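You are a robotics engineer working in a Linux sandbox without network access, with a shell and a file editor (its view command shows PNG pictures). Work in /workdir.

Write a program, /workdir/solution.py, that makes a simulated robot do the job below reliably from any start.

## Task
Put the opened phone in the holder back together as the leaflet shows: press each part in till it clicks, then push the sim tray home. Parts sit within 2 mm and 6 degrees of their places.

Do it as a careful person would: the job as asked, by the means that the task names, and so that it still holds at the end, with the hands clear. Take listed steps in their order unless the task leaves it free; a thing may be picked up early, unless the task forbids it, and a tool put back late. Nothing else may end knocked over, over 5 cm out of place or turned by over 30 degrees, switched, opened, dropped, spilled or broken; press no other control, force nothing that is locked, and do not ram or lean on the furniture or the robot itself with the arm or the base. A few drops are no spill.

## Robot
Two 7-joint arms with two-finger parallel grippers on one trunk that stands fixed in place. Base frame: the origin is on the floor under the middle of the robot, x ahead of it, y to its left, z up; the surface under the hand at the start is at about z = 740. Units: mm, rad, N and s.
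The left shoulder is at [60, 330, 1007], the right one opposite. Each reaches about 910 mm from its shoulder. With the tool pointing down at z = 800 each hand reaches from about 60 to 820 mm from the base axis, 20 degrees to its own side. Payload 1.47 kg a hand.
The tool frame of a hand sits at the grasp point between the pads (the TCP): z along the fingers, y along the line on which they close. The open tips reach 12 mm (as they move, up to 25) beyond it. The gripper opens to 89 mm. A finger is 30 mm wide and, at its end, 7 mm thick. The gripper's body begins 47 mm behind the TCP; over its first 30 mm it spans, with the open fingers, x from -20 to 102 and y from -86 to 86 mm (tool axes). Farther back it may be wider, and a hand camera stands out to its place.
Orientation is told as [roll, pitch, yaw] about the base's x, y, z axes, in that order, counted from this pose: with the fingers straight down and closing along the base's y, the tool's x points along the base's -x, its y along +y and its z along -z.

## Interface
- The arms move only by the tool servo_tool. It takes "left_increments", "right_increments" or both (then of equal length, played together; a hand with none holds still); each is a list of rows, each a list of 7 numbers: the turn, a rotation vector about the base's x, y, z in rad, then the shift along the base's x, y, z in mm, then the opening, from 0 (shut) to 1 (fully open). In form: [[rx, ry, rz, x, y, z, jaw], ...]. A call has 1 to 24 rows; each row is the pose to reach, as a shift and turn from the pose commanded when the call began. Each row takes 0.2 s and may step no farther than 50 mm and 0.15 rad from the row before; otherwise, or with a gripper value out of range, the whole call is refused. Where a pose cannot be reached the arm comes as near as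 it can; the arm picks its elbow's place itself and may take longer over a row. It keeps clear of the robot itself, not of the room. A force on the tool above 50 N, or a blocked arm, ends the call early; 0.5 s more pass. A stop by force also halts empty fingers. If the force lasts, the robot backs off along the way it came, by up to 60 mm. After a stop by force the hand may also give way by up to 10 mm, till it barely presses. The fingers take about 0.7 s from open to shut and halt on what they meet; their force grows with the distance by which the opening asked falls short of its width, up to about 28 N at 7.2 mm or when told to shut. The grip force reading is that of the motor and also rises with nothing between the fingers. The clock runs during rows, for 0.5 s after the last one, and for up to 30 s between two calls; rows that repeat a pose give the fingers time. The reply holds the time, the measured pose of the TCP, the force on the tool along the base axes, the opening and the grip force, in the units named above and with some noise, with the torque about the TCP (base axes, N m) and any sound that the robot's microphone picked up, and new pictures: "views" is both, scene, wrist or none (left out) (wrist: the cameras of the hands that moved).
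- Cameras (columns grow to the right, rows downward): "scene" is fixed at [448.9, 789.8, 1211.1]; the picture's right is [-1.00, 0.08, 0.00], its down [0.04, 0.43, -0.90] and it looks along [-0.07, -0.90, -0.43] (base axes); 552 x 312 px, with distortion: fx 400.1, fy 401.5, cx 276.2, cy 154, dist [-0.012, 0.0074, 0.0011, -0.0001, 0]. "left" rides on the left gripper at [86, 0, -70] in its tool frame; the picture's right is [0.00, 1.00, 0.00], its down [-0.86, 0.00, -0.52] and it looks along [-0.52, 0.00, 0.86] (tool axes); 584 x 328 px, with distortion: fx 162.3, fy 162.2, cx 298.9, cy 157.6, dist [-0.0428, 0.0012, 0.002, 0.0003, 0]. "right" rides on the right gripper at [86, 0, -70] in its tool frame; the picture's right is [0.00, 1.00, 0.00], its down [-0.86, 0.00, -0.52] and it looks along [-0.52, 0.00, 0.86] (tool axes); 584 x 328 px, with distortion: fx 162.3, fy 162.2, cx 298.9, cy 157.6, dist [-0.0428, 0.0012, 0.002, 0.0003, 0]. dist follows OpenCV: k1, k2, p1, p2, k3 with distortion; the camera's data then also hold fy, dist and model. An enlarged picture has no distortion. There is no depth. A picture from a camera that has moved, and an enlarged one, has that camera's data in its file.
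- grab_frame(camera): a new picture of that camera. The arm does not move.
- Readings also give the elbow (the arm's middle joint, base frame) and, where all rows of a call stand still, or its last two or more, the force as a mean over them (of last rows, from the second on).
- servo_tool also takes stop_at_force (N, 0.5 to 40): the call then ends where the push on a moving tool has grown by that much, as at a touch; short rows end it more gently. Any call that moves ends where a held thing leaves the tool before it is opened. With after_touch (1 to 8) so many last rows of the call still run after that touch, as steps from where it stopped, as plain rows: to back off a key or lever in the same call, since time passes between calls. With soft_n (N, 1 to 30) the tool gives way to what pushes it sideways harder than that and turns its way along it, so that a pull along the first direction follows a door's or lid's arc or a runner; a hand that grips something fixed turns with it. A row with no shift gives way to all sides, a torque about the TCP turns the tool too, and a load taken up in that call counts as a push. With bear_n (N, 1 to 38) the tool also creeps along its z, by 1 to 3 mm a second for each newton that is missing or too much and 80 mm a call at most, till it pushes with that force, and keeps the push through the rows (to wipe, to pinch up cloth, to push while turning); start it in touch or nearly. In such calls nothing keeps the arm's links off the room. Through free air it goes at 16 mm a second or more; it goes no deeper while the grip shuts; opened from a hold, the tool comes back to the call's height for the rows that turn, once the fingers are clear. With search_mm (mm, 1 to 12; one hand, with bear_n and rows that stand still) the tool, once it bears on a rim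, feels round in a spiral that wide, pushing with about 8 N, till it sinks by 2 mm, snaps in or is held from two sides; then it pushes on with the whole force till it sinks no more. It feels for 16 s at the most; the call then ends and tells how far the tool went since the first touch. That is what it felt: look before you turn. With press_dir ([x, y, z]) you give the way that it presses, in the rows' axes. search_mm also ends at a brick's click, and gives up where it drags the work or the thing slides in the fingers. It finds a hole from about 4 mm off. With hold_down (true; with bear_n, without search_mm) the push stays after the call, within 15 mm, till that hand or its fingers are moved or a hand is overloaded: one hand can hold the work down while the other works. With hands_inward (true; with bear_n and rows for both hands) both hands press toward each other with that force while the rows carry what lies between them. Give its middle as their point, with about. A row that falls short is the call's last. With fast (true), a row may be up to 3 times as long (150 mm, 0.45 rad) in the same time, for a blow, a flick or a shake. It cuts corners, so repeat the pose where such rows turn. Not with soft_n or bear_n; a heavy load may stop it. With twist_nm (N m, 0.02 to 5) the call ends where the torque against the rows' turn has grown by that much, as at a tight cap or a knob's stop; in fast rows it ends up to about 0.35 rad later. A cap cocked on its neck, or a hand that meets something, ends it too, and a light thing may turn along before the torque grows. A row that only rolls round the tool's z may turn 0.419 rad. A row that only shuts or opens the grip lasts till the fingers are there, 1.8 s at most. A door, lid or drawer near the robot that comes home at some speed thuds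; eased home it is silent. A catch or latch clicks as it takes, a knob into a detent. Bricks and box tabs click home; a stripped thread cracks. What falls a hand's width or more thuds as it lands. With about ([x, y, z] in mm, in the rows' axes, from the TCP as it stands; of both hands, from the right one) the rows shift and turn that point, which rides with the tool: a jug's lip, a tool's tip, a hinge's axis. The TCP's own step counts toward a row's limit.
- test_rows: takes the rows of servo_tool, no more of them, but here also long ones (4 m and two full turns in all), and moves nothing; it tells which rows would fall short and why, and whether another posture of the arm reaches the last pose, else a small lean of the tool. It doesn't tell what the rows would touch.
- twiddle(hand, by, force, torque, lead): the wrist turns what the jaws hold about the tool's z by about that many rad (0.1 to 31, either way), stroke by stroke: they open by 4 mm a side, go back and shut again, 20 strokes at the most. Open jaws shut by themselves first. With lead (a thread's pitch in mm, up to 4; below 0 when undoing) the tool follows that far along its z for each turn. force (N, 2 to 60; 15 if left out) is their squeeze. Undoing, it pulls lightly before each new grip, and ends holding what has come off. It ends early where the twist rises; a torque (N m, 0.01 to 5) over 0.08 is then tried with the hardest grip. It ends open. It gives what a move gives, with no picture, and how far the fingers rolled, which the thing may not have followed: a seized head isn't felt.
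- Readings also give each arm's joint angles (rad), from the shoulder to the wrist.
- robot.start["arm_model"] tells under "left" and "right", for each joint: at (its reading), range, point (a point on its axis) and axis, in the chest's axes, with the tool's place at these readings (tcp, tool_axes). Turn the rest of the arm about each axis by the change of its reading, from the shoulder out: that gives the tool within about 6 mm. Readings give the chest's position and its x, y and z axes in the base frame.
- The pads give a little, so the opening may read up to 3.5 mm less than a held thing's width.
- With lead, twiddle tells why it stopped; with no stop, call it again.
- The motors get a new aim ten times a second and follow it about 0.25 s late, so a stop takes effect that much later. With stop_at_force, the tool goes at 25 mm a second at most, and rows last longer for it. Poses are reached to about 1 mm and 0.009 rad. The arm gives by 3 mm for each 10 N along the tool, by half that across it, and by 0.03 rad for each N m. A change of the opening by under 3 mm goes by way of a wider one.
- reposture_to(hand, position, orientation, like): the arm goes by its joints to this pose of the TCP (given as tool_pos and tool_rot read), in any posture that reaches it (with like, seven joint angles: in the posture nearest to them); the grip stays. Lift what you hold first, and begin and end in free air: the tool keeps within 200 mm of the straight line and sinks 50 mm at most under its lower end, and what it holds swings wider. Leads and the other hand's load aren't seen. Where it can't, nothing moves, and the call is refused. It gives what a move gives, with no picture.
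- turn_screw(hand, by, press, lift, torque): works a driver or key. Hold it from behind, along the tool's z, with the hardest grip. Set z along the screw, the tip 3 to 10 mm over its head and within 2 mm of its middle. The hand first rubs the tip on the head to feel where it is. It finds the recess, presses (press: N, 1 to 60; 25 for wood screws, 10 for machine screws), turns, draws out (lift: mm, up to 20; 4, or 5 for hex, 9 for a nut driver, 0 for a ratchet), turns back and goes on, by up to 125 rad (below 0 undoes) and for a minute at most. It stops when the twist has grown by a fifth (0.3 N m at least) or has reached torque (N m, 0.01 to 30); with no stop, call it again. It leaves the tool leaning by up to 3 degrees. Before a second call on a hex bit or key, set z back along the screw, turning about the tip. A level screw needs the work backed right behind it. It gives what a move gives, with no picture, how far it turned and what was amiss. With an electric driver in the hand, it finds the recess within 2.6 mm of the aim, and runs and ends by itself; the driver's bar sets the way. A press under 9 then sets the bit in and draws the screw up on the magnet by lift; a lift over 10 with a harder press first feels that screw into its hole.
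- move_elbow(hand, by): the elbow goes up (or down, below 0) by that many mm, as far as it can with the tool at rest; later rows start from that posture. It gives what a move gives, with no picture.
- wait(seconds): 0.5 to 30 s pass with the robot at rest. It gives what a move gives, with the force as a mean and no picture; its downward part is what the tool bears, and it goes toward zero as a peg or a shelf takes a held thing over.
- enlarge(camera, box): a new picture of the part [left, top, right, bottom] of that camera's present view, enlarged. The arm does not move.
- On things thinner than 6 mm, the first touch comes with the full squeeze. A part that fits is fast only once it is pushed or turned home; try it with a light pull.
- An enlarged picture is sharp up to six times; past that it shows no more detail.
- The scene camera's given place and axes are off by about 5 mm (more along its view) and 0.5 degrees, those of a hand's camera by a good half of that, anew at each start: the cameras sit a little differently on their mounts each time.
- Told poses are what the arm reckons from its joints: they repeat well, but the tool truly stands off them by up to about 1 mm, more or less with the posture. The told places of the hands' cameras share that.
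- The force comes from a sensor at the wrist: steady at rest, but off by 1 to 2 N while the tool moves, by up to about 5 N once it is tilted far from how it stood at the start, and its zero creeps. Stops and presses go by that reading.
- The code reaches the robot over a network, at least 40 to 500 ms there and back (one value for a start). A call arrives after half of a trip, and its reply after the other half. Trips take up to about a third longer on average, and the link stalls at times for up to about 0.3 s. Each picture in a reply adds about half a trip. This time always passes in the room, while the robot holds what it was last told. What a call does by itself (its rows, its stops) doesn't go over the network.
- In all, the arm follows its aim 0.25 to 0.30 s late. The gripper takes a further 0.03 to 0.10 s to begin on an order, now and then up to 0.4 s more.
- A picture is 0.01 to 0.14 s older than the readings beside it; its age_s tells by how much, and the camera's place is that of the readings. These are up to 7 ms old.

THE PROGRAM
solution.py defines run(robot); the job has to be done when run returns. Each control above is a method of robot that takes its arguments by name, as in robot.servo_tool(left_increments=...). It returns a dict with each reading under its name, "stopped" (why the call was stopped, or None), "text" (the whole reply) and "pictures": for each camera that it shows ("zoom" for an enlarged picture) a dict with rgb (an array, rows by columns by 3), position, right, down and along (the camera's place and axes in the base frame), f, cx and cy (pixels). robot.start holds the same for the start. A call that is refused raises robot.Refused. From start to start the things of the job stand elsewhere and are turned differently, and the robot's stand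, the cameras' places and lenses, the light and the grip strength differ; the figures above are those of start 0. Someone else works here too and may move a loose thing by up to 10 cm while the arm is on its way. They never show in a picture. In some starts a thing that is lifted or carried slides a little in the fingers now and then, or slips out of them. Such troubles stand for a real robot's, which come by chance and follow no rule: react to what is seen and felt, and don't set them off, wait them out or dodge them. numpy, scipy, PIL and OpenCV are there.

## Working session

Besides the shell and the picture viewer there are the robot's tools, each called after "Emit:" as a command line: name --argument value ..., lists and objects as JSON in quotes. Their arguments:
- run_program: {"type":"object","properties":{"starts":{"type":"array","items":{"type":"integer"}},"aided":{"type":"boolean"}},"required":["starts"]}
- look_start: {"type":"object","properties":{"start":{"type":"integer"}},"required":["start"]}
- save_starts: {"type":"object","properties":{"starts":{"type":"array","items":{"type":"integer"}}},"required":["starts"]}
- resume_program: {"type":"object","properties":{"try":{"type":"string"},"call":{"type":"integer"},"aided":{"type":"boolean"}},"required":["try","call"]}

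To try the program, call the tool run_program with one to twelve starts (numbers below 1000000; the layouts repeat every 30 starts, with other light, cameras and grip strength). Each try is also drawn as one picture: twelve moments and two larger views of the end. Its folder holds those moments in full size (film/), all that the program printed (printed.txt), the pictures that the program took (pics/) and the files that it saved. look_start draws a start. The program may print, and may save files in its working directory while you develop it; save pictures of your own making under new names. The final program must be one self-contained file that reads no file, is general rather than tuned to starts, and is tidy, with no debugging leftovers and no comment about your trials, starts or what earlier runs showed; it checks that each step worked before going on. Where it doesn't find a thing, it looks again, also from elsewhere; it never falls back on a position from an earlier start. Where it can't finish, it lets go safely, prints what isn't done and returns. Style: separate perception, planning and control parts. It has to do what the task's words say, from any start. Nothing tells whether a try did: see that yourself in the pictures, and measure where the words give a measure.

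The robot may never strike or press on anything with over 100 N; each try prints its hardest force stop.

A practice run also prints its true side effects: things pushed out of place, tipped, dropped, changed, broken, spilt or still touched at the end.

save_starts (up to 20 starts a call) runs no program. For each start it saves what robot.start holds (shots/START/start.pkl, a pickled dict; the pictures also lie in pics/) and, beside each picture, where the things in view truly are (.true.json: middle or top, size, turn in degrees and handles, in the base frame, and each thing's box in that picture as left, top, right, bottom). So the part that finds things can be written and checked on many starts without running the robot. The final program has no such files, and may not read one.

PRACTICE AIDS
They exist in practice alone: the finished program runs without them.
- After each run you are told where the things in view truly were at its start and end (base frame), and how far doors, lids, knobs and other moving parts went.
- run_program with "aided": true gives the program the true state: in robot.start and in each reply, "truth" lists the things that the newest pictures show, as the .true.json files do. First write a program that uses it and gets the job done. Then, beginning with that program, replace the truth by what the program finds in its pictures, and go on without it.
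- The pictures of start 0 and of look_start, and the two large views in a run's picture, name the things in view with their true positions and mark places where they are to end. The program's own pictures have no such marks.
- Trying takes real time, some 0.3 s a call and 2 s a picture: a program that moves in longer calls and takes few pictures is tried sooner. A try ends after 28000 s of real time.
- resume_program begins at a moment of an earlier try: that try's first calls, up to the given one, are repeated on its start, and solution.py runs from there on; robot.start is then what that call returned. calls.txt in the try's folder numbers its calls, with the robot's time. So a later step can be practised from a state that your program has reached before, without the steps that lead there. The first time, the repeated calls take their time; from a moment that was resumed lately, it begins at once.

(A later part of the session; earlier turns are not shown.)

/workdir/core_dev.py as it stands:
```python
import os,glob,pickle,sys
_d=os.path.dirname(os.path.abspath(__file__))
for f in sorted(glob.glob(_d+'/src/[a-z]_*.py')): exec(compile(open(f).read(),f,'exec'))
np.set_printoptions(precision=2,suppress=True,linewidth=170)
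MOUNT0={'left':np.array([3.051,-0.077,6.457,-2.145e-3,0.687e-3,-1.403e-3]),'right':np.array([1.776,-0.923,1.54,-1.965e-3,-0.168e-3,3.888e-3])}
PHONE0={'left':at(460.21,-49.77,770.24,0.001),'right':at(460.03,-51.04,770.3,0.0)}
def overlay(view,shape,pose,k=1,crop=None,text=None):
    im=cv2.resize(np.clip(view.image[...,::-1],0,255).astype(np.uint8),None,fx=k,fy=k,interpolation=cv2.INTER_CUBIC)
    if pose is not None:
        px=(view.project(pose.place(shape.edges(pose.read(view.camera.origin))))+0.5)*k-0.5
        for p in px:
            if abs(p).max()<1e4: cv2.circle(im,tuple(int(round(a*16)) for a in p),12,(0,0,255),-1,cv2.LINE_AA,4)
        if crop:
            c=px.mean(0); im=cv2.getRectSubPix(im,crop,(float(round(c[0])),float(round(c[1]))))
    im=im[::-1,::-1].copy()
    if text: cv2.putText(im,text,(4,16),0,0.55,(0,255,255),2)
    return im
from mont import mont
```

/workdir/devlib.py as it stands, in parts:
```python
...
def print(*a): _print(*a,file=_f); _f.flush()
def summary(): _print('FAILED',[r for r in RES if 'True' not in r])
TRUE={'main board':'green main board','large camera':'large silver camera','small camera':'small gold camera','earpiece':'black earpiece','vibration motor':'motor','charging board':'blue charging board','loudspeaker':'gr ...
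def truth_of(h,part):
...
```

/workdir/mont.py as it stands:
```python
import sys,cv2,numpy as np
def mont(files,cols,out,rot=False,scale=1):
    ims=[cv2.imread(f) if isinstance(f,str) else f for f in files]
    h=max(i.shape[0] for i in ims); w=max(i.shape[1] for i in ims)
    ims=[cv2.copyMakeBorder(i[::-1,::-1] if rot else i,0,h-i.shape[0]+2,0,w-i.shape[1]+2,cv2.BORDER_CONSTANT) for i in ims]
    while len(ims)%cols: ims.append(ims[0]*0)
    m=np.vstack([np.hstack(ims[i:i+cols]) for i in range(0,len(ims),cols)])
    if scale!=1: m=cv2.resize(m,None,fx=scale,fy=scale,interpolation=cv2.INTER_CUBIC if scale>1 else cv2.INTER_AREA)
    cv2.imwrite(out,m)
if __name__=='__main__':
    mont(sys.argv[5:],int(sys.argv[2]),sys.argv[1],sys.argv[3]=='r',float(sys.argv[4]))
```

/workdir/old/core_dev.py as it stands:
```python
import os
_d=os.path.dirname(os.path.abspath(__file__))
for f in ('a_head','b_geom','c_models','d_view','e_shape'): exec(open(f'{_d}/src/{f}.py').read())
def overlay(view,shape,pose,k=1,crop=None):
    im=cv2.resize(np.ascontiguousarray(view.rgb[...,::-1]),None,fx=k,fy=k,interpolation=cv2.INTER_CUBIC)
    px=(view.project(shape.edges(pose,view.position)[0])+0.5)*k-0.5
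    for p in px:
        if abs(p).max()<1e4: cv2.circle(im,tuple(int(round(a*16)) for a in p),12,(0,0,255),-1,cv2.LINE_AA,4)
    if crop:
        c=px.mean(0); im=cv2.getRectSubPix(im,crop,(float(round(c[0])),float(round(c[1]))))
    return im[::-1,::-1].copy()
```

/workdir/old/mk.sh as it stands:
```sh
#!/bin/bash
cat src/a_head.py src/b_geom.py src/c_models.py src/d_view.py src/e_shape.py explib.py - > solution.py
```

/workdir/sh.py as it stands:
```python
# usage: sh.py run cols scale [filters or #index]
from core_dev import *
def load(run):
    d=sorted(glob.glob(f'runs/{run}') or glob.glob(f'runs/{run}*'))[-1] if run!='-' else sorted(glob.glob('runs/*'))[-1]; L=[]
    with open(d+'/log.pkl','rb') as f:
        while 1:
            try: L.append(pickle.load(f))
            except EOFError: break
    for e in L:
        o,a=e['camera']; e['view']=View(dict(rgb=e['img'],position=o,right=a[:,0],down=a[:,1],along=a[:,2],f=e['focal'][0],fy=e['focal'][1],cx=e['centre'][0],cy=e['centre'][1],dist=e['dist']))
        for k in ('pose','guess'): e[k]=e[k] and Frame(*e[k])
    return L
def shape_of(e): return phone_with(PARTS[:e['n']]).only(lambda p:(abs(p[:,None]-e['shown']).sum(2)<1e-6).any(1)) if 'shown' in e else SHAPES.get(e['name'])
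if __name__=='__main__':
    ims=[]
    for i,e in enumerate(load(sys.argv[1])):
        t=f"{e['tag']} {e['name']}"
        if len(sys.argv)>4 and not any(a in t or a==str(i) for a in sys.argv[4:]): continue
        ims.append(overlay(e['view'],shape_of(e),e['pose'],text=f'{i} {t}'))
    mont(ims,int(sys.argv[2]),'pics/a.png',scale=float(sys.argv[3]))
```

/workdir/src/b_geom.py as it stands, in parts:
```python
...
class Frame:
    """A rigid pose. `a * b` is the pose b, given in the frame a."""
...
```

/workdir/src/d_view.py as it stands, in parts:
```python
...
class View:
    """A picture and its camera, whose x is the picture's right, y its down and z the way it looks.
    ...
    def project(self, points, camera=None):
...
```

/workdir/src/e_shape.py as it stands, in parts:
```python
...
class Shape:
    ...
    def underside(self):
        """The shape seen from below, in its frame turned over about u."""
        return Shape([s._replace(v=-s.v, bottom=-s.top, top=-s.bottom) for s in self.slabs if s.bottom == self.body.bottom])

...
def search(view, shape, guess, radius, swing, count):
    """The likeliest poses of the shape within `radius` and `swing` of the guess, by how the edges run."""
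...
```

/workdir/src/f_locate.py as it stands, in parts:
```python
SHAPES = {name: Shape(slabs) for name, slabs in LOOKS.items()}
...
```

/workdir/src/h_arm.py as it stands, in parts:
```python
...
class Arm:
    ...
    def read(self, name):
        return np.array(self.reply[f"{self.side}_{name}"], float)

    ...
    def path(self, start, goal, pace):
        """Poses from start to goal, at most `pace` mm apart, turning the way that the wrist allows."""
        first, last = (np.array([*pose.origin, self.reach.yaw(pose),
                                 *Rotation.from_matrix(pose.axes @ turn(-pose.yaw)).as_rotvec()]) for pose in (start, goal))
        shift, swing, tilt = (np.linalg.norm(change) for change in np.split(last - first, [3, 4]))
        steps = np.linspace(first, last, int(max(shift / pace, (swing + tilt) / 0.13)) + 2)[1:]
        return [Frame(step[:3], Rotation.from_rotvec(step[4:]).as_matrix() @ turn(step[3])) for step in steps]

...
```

```bash
cd /workdir && cat > ex.py <<'EOF'
# extract a subset of a big log: ex.py SRC DST idx-ranges
import pickle,sys,os
want=set()
for a in sys.argv[3:]:
    lo,_,hi=a.partition('-'); want|=set(range(int(lo),int(hi or lo)+1))
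os.makedirs('runs/'+sys.argv[2],exist_ok=True); o=open(f'runs/{sys.argv[2]}/log.pkl','wb'); f=open(f'runs/{sys.argv[1]}/log.pkl','rb')
for i in range(max(want)+1):
    e=pickle.load(f)
    if i in want: e['idx']=i; pickle.dump(e,o)
EOF
grep -an "hunt" runs/032_start0/notes.txt | awk '{printf "%s:%s ", $2,$NF}' | sed 's/small:/s/g; s/vibration:/v/g; s/loudspeaker:/l/g; s/#//g' | cut -c1-1500; echo; sed -n 126,160p runs/032_start0/notes.txt | sed 's/  */ /g; s/small camera//' | cut -c1-80; sed -n 4588,4596p runs/032_start0/notes.txt | sed 's/  */ /g' | cut -c1-100
```

```text
main:2 main:12 main:18 main:25 large:37 large:48 s59 s67 s81 s93 s99 s108 s118 s126 s138 s146 s153 s162 s170 s178 s193 s203 s213 s225 s237 s246 s255 s265 s275 s287 s299 s308 s319 s329 s339 s351 s363 s370 s379 s389 s399 s411 s421 s430 s441 s451 s461 s473 s485 s492 s501 s511 s521 s533 s545 s554 s565 s575 s585 s597 s609 s618 s627 s637 s647 s659 s671 s680 s689 s699 s709 s721 s732 s741 s750 s760 s770 s782 s794 s803 earpiece:814 v828 v838 v850 v861 v871 v883 v895 v905 v917 v930 v935 v943 v948 v954 v960 v970 v982 v992 v997 v1004 v1011 v1021 v1032 v1041 v1046 v1053 v1060 v1070 v1082 v1092 v1097 v1104 v1111 v1121 v1132 v1141 v1146 v1152 v1159 v1169 v1180 v1190 v1195 v1202 v1209 v1219 v1231 v1241 v1246 v1253 v1259 v1269 v1281 v1290 v1295 v1302 v1309 v1319 v1331 v1341 v1346 v1353 v1360 v1370 v1382 v1391 v1396 v1403 v1410 v1420 v1431 charging:1443 charging:1453 charging:1465 charging:1475 charging:1485 charging:1495 charging:1505 charging:1518 l1535 l1546 l1556 l1566 l1578 l1590 l1601 l1614 l1627 l1637 l1649 l1661 l1672 l1685 l1698 l1709 l1721 l1733 l1744 l1757 l1770 l1780 l1792 l1803 l1814 l1827 l1840 l1850 l1862 l1874 l1885 l1898 l1911 l1921 l1933 l1945 l1956 l1969 l1982 l1993 l2005 l2018 l2028 l2039 l2051 l2061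 l2073 l2087 l2097 l2111 l2123 l2134 l2147 battery:2161 battery:2172 battery:2176 battery:2187 battery:2193 battery:2203 battery:2216 battery:2227 battery:2239 battery:2266 battery:2282 ribbon:2301 ribbon:2321 ribbon:2332 ribbon:2359 shield:2378 shield:2389 shield:2402 cover:241

RETRY dropped on purpose
hunt  #59
suspect under  [486.9 44.6 742.9 101.4] s0.88 c0.97
suspect  [491.8 44.8 729.1 5.7] s0.39 c0.42 #60
suspect under  [552.8 -6.4 750.6 -1.5] s0.54 c0.04
suspect  [544.1 7.4 761.6 -93.3] s0.64 c0.58 #61
suspect under  [454.3 19.7 748.6 -5.3] s0.77 c0.00
suspect  [452.3 18.4 758. 100. ] s0.46 c0.55 #62
suspect under  [453.1 27.2 754.1 95.5] s0.68 c0.00
suspect  [451.9 18.5 749.2 95.3] s0.68 c0.58 #63
suspect under  [526.8 -23.8 773.7 107.9] s0.91 c0.00
suspect  [502.4 -13.6 806.1 0.9] s0.90 c0.58 #64
confirm  [ 3.3 -8.6 -6.9 -2.1 -0.7 -0.8] s1.00 c0.58 #65
confirm  [-13.4 -11.9 22.6 -17. 19.6 18.2] s0.16 c0.59 #66
hunt  #67
suspect under  [465.8 28.9 738.5 179.2] s0.61 c0.00
suspect  [ 457.3 27.5 743.7 -168.9] s0.33 c0.58 #68
suspect under  [ 485.4 52.7 729.8 -171.8] s1.00 c1.00
suspect  [485.7 50.9 727.7 8. ] s0.40 c0.42 #69
suspect under  [477.7 8.1 778.9 80.8] s0.61 c0.00
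suspect  [479. 10.2 772. 164.4] s0.47 c0.58 #70
suspect under  [465.3 22.9 733.3 -88.9] s0.68 c0.00
suspect  [468. 16.1 750. 79.7] s0.43 c0.57 #71
suspect under  [ 521.5 -27. 791.4 -171.8] s0.73 c0.00
suspect  [ 520. -29.3 801.1 -179.8] s0.80 c0.58 #72
suspect under  [ 525.1 -25.9 786.2 -176.2] s0.68 c0.00
suspect  [520. -29.3 801.1 0.2] s0.81 c0.58 #73
suspect under  [ 525.1 -26. 786.6 -176.2] s0.64 c0.00
suspect  [ 520. -29.3 801.3 -179.7] s0.81 c0.58 #74
suspect under  [516.3 -51.7 772.5 -95.7] s0.55 c0.00
suspect  [ 518.5 -44.1 765.3 -175.6] s0.51 c0.58 #75
suspect under  [418. -29.4 752.5 87.1] s0.71 c0.00
suspect  [438. -20.6 768.7 60.3] s0.39 c0.55 #76
confirm  [-11.6 4.2 0. -6.9 8.4 0.4] s0.99 c0.58 #77
confirm  [ 10.5 -17.6 5.9 -6.5 -1.3 -1.6] s0.42 c0.56 #78
===== cover 16027.8
inspect cover [ 0.1 -0.1 -0.9 0. -0. 0.1] s0.84 c0.98 #2412
felt 17.82 seen 16.55
before grip cover [ 0.1 0.1 -0. -0. -0. -0.2] s0.58 c0.97 #2413
RETRY it is no longer where it was
hunt cover #2414
suspect under cover [ 534.2 -332.2 749.2 -69.1] s0.64 c0.88
suspect cover [ 498.5 -251.7 769. -90.3] s0.50 c0.89 #2415
suspect under cover [ 467.6 -379.4 749.5 22.1] s0.68 c0.95
```

```bash
cd /workdir && python ex.py 032_start0 s032 2-58 59-240 814-1060 1443-1660 2161-2202 2301-2311 2378-2388 2412-2440 2889-2903 && cat >> sh.py <<'EOF'
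def show(L,idx,cols,scale):
    D={e.get('idx',i):e for i,e in enumerate(L)}
    mont([overlay(D[i]['view'],shape_of(D[i]),None if 1 else D[i]['pose'],text=f"{i} {D[i]['tag']} {D[i]['name']}") for i in idx],cols,'pics/a.png',scale=scale)
EOF
python -c "
from sh import *
L=load('s032'); show(L,[59,60,69,77,78,829,1544,1545,2413],3,0.72)"
```

```text
bash:  5733 Killed                     python -c "
from sh import *
L=load('s032'); show(L,[59,60,69,77,78,829,1544,1545,2413],3,0.72)"
```

View /workdir/pics/a.png

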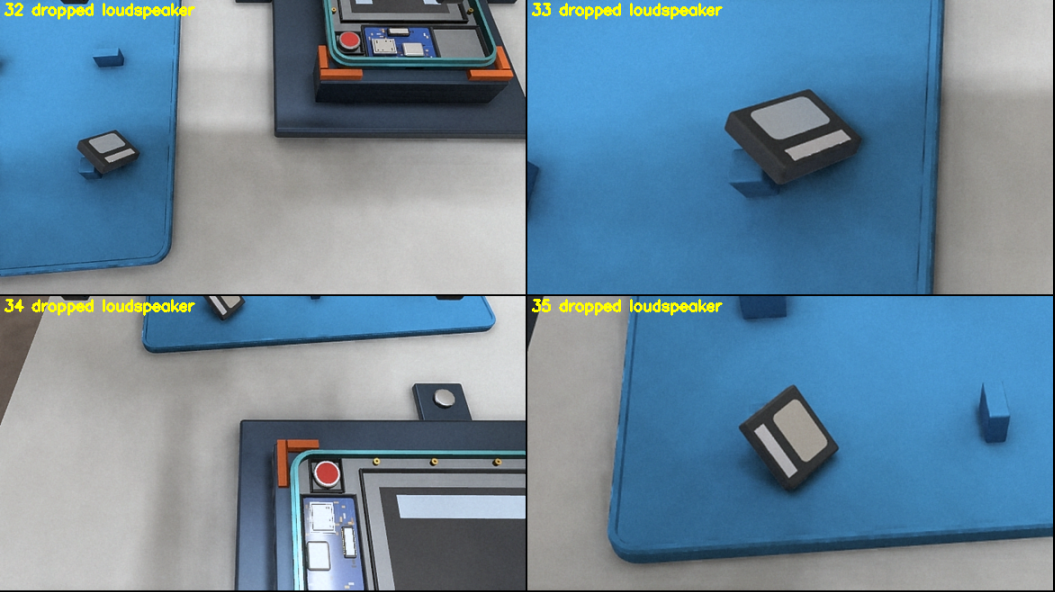

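```bash
cd /workdir && free -m | head -2 && cat > lz.py <<'EOF'
# lazy log access: L=Log('032_start0'); L[i] -> entry with view ; L.show(idx,cols,scale)
from core_dev import *
class Log:
    def __init__(s,run):
        d=sorted(glob.glob(f'runs/{run}') or glob.glob(f'runs/{run}*'))[-1]; s.f=open(d+'/log.pkl','rb'); ix=d+'/log.idx'
        if os.path.exists(ix): s.ix=pickle.load(open(ix,'rb')); return
        s.ix=[]
        while 1:
            p=s.f.tell()
            try: e=pickle.load(s.f)
            except EOFError: break
            s.ix.append((p,e['tag'],e['name']))
        pickle.dump(s.ix,open(ix,'wb'))
    def __getitem__(s,i):
        s.f.seek(s.ix[i][0]); e=pickle.load(s.f); o,a=e['camera']
        e['view']=View(dict(rgb=e['img'],position=o,right=a[:,0],down=a[:,1],along=a[:,2],f=e['focal'][0],fy=e['focal'][1],cx=e['centre'][0],cy=e['centre'][1],dist=e['dist']))
        for k in ('pose','guess'): e[k]=e[k] and Frame(*e[k])
        return e
    def show(s,idx,cols=3,scale=.6,fit=False):
        ims=[]
        for i in idx:
            e=s[i]; sh=SHAPES.get(e['name']); sh=sh.underside() if e.get('under') else sh
            ims.append(overlay(e['view'],sh,e['pose'] if fit and 'shown' not in e else None,text=f"{i} {e['tag']} {e['name']}"))
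        mont(ims,cols,'pics/a.png',scale=scale)
if __name__=='__main__': Log(sys.argv[1]).show([int(a) for a in sys.argv[4:] if a!='f'],int(sys.argv[2]),float(sys.argv[3]),'f' in sys.argv)
EOF
rm -rf runs/s032; python lz.py 032_start0 3 0.72 59 60 69 77 78 829 1544 1545 2413
```

```text
               total        used        free      shared  buff/cache   available
Mem:            3984         270        3801          13          73        3713
```

View /workdir/pics/a.png

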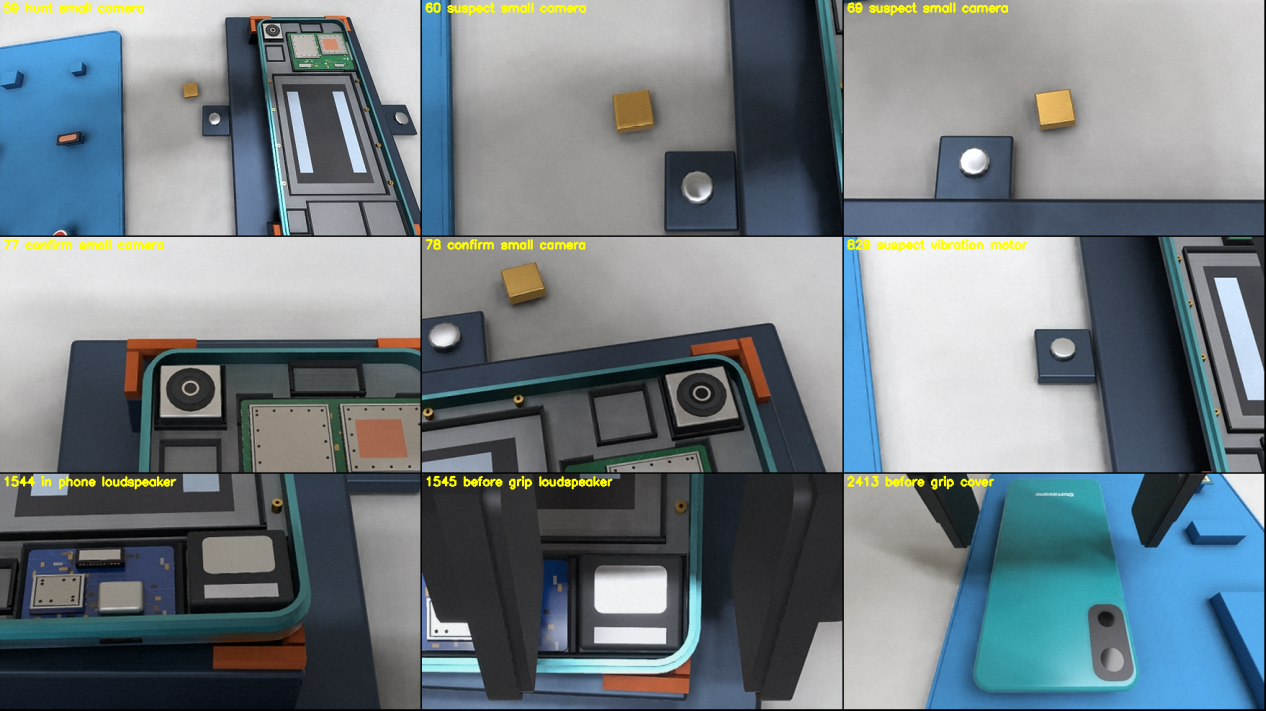

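```bash
cd /workdir && python lz.py 032_start0 2 0.9 1542 1543 1544 1532 f; python - <<'EOF'
from lz import *
L=Log('032_start0')
for i in (1542,1543,1544):
    e=L[i]; print(e['view'].camera.origin, e['guess'].origin, e['pose'].origin)
EOF
grep -a "^approach" runs/032_start0/notes.txt | sed 's/  */ /g' | cut -c1-100 | head -12
```

```text
[373.51  49.32 943.74] [460.7  -49.91 769.72] [460.53 -49.69 769.96]
[372.05 -69.33 913.91] [395.17 -72.82 783.19] [395.46 -72.87 782.26]
[312.58 -70.59 889.88] [395.03 -72.88 771.16] [396.85 -79.05 771.41]
approach main board [-0.1 -0.4 0. -0. 0. -0. ] s1.00 c1.00 [-0.36 0.8 1.01] #32
approach large camera [ 0.1 0.1 -0.1 -0.1 0. 0. ] s0.98 c0.90 [-0.13 0.59 0.71] #54
approach earpiece [ 0.4 0.4 -0.2 -0. 0. 0. ] s0.69 c0.94 [ 1.3 0.37 -0.64] #823
approach loudspeaker [-0.2 0.2 0.2 -0. 0. -0.1] s0.67 c0.93 [0.32 0.53 0.25] #1542
approach loudspeaker [-0.3 -0.7 -0.4 0. 0. -0.2] s0.23 c0.77 [0.19 0.54 0.4 ] #1553
approach battery [-2.1 0.5 -1.8 -0. -0. 0.3] s0.16 c0.48 [0.28 0.29 0.34] #2252
approach battery [-0.2 -2.7 1.9 -0. 0. 0.5] s0.19 c0.68 [0.23 0.23 0.34] #2253
approach battery [-2.2 0.4 0.2 -0. 0. 0. ] s0.28 c0.84 [0.18 0.16 0.34] #2254
approach battery [-2. 0.7 -0.3 0. -0. 0. ] s0.31 c0.86 [0.13 0.1 0.32] #2255
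approach battery [ 1. -1.8 -0.1 -0. -0.1 0.3] s0.30 c0.75 [0.09 0.05 0.29] #2256
approach battery [ 1.7 0.1 -3.3 -0. -0. -0.1] s0.17 c0.54 [0.07 0.7 0.54] #2291
approach battery [ 1.4 1.2 -4.6 -0. -0. 0. ] s0.18 c0.55 [0.01 0.65 0.53] #2292
```

View /workdir/pics/a.png

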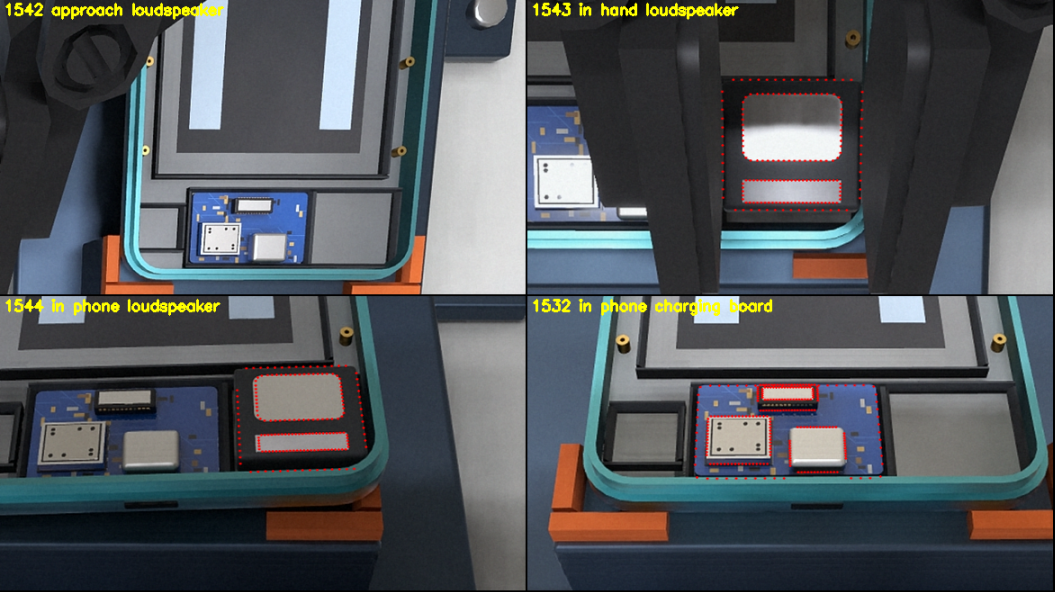

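```bash
cd /workdir && python - <<'EOF'
import re,numpy as np
T=open('runs/032_start0/notes.txt').read().splitlines()
def seg(a,b,xy,n):
    k=0
    for i in range(a,b):
        l=T[i]; m=re.search(r'\[([^\]]*)\]',l)
        s=re.sub(r' +',' ',l).replace('small camera','').replace('vibration motor','').replace('loudspeaker','').replace('charging board','')
        if l.startswith('hunt'): print('\n',s,end=' '); k+=1
        if k>n: break
        if l.startswith('suspect') and np.hypot(*(np.array(m[1].split()[:2],float)-xy))<14: print('|',s[8:],end='')
        if l.startswith(('confirm','* both')): print('|',s[:4],s[s.index(']')+1:],end='')
i=[k for k,l in enumerate(T) if l.startswith('* arc')]
seg(i[0],i[0]+300,(471,120),6); print(); seg(1512,1900,(299,9),3); print(); seg(i[1],i[1]+300,(359,123),4); print(); seg(2652,2900,(387,64),5);print()
j=[k for k,l in enumerate(T) if '#1556' in l][0]; seg(j,j+200,(422,-96),4)
EOF
```

```text
 hunt  #193 | under  [475.1 119.8 743.5 179.2] s1.00 c1.00|  [ 478.3 120.1 731.9 -177. ] s0.43 c0.42 #196
 hunt  #203 | under  [472. 125.5 738. 179.1] s1.00 c1.00|  [ 472.1 125.9 736.6 -179.9] s0.44 c0.42 #206| conf  s1.00 c1.00 #211| conf  s1.00 c1.00 #212| * bo  s0.21 c0.81 8.26 21.21
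 hunt  #213 | conf  s1.00 c1.00 #223| conf  s1.00 c1.00 #224| * bo  s0.20 c0.74 7.60 20.93
 hunt  #225 | conf  s0.96 c0.58 #235| conf  s0.39 c0.52 #236
 hunt  #237 | under  [ 473.1 124.2 729.1 -176.9] s1.00 c0.98|  [472. 120.4 736.9 90.8] s0.72 c0.59 #240| conf  s0.41 c0.48 #243| conf  s1.00 c1.00 #244| conf  s0.66 c0.00 #245
 hunt  #246 | conf  s0.41 c0.57 #254
 hunt  #255 

 hunt  #828 
 hunt  #838 | under  [ 299.4 9.3 745.5 -106.7] s0.90 c1.00|  [302.5 8.7 749.3 173.5] s0.42 c0.31 #842| conf  s0.75 c1.00 #848| conf  s0.67 c1.00 #849| * bo  s0.17 c1.00 1.69 25.83
 hunt  #850 | under  [ 306.3 11.9 752.2 -150.6] s0.98 c1.00|  [302.4 10.7 745.7 12.2] s0.58 c0.31 #852| conf  s0.56 c1.00 #860
 hunt  #861 

 hunt  #943 | under  [359.6 122.8 748. -92.4] s0.96 c0.97|  [359.7 123.2 749.8 17.2] s0.41 c0.28 #945
 hunt  #948 | under  [359.6 122.8 747.5 71.4] s1.00 c0.95|  [359.6 122.8 748.1 137. ] s0.44 c0.18 #950| conf  s0.35 c1.00 #953
 hunt  #954 | under  [357.6 122.9 745.6 -4.2] s1.00 c0.94|  [359.8 122.3 751.8 174.1] s0.48 c0.17 #955| conf  s0.52 c0.89 #959
 hunt  #960 
 hunt  #970 

 hunt  #1443 
 hunt  #1453 | under  [388.3 72.1 721.6 8.7] s0.75 c0.45|  [387. 63.8 740.3 11.2] s0.78 c0.75 #1457| conf  s0.97 c0.71 #1463| conf  s0.87 c0.79 #1464| * bo  s0.57 c0.70 0.17 0.52
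 hunt  #1465 
 hunt  #1475 
 hunt  #1485 
 hunt  #1495 

 hunt  #1556 
 hunt  #1566 | conf  s0.93 c1.00 #1576| conf  s0.93 c1.00 #1577| * bo  s0.04 c1.00 27.06 14.17
 hunt  #1578 | conf  s0.74 c1.00 #1588| conf  s0.29 c1.00 #1589
 hunt  #1590 | conf  s0.48 c1.00 #1600
 hunt  #1601 
```

```bash
cd /workdir && python - <<'EOF'
from lz import *
L=Log('032_start0'); ims=[]
for i in (848,849,953,959,211,212,1463,1464):
    e=L[i]; sh=SHAPES[e['name']]; sh=sh.underside() if e.get('under') else sh
    ims.append(overlay(e['view'],sh,e['pose'],crop=(260,200),text=str(i)))
for i in (1556,1566,1578,2161):
    e=L[i]; im=overlay(e['view'],None,None); p=np.array([583,327])-e['view'].project(np.array([422,-96,751.] if i<2000 else [466,-138,748.]))
    ims.append(cv2.getRectSubPix(im,(260,200),(float(p[0]),float(p[1]))))
mont(ims,4,'pics/a.png',scale=1)
EOF
```

```text
(no output)
```

View /workdir/pics/a.png

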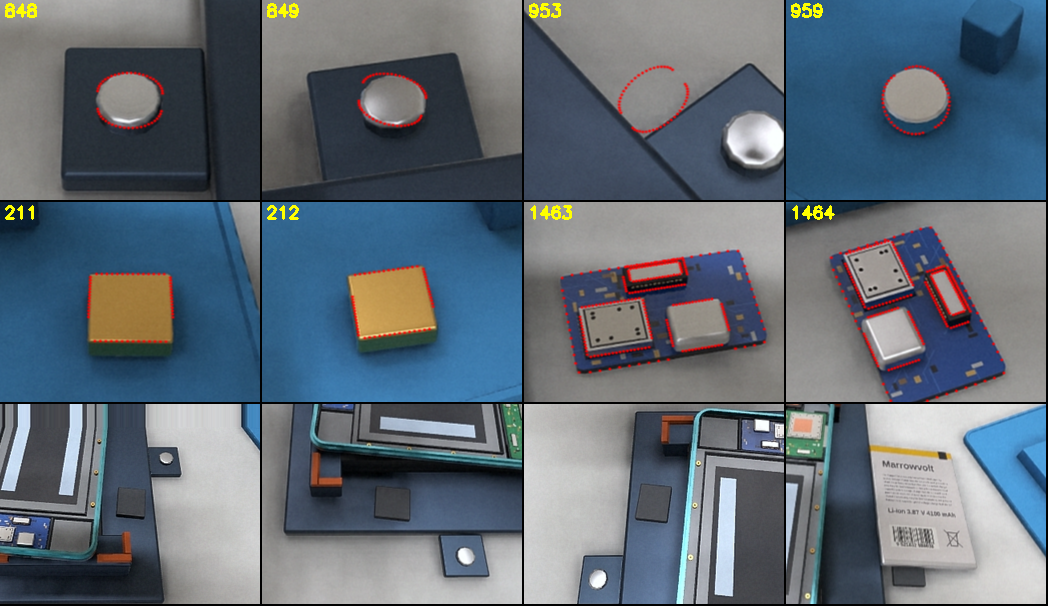

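```bash
cd /workdir; ls; wc -l src/*; cat mk.sh; cat tail_drop.py
```

```text
core_dev.py
devlib.py
dg.sh
ed.py
ex.py
explib.py
lz.py
mk.sh
mont.py
old
part.sh
pics
runs
sh.py
shots
solution.py
src
st.py
start0
t1.py
t2.py
t3.py
t4.py
t5.py
t6.py
t7.py
t8.py
tail_drop.py
tail_flat.py
tail_full.py
tail_x.py
   15 src/a_head.py
   66 src/b_geom.py
   93 src/c_models.py
   64 src/d_view.py
  183 src/e_shape.py
  109 src/f_locate.py
  274 src/g_plan.py
  177 src/h_arm.py
  218 src/i_job.py
  341 src/j_fit.py
   30 src/k_run.py
 1570 total
#!/bin/bash
cat src/[a-y]_*.py devlib.py - > solution.py
# dev: drops parts on purpose to exercise the recovery
_Fitter=Fitter
class Fitter(_Fitter):
    def fit(s,part):
        print('=====',part.name,'%.0f/%.0fs'%(s.arm.reply['clock'],_time.time()-_T0)); s.todo=part.name in DROP or 'all' in DROP
        try: super().fit(part); RES.append(part.name+':True')
        except Trouble as t:
            print('TROUBLE',t); RES.append(part.name+':False'); note('* TRUTH',truth_of(s,part)); s.progress.fitted.append(part)
            if not DROP: raise
    def hunt(s,point):
        try: p=super().hunt(point)
        except Trouble:
            s.face([*point[:2],s.table],200); note('* TRUTH',truth_of(s,s.part),point); raise
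        t=truth_of(s,s.part); c=p.place(box_points(s.shape).mean(0))
        note('* found',c-[0,0,s.table],'tilt %.0f'%np.degrees(p.tilt),*(('err',c-t[0]['centre'],'true tilt',t[0]['tilt']) if t else ()))
        return p
    def drop(s):
        a=s.arm; s.todo=False; r=np.random.default_rng(int(a.robot.start['pictures']['left']['rgb'].sum())+PARTS.index(s.part))
        p=a.aim.origin+(s.seat.origin-a.aim.origin)*r.uniform(.1,.9)+r.normal(0,8,3); p[2]=s.table+70+WILD*r.uniform(0,15)
        pitch,roll=r.uniform(-.45,.9)*WILD,r.uniform(-.3,.3)*WILD
        g=Frame(p,a.aim.axes)*at(pitch=pitch,roll=roll)
        if not s.reach.allows(g): g=Frame(p,a.aim.axes)
        g=g.raised(max(s.table+45-min(g.place(hand_points(a.gap))[:,2].min(),(g*s.held).place(box_points(s.shape))[:,2].min()),0))
        s.go(g); a.move(a.aim.shifted([0,-15*s.reach.outward,0]),opening=a.gap+6,pace=8,rest=3); a.move(a.aim)
        raise Trouble('dropped on purpose')
    def lift(s,grip,held):
        super().lift(grip,held)
        if s.todo: s.drop()
_run=run
def run(robot):
    try: _run(robot)
    except TimeUp: RES.append('TIME UP')
    summary(); _print('real %.0f s'%(_time.time()-_T0))
```

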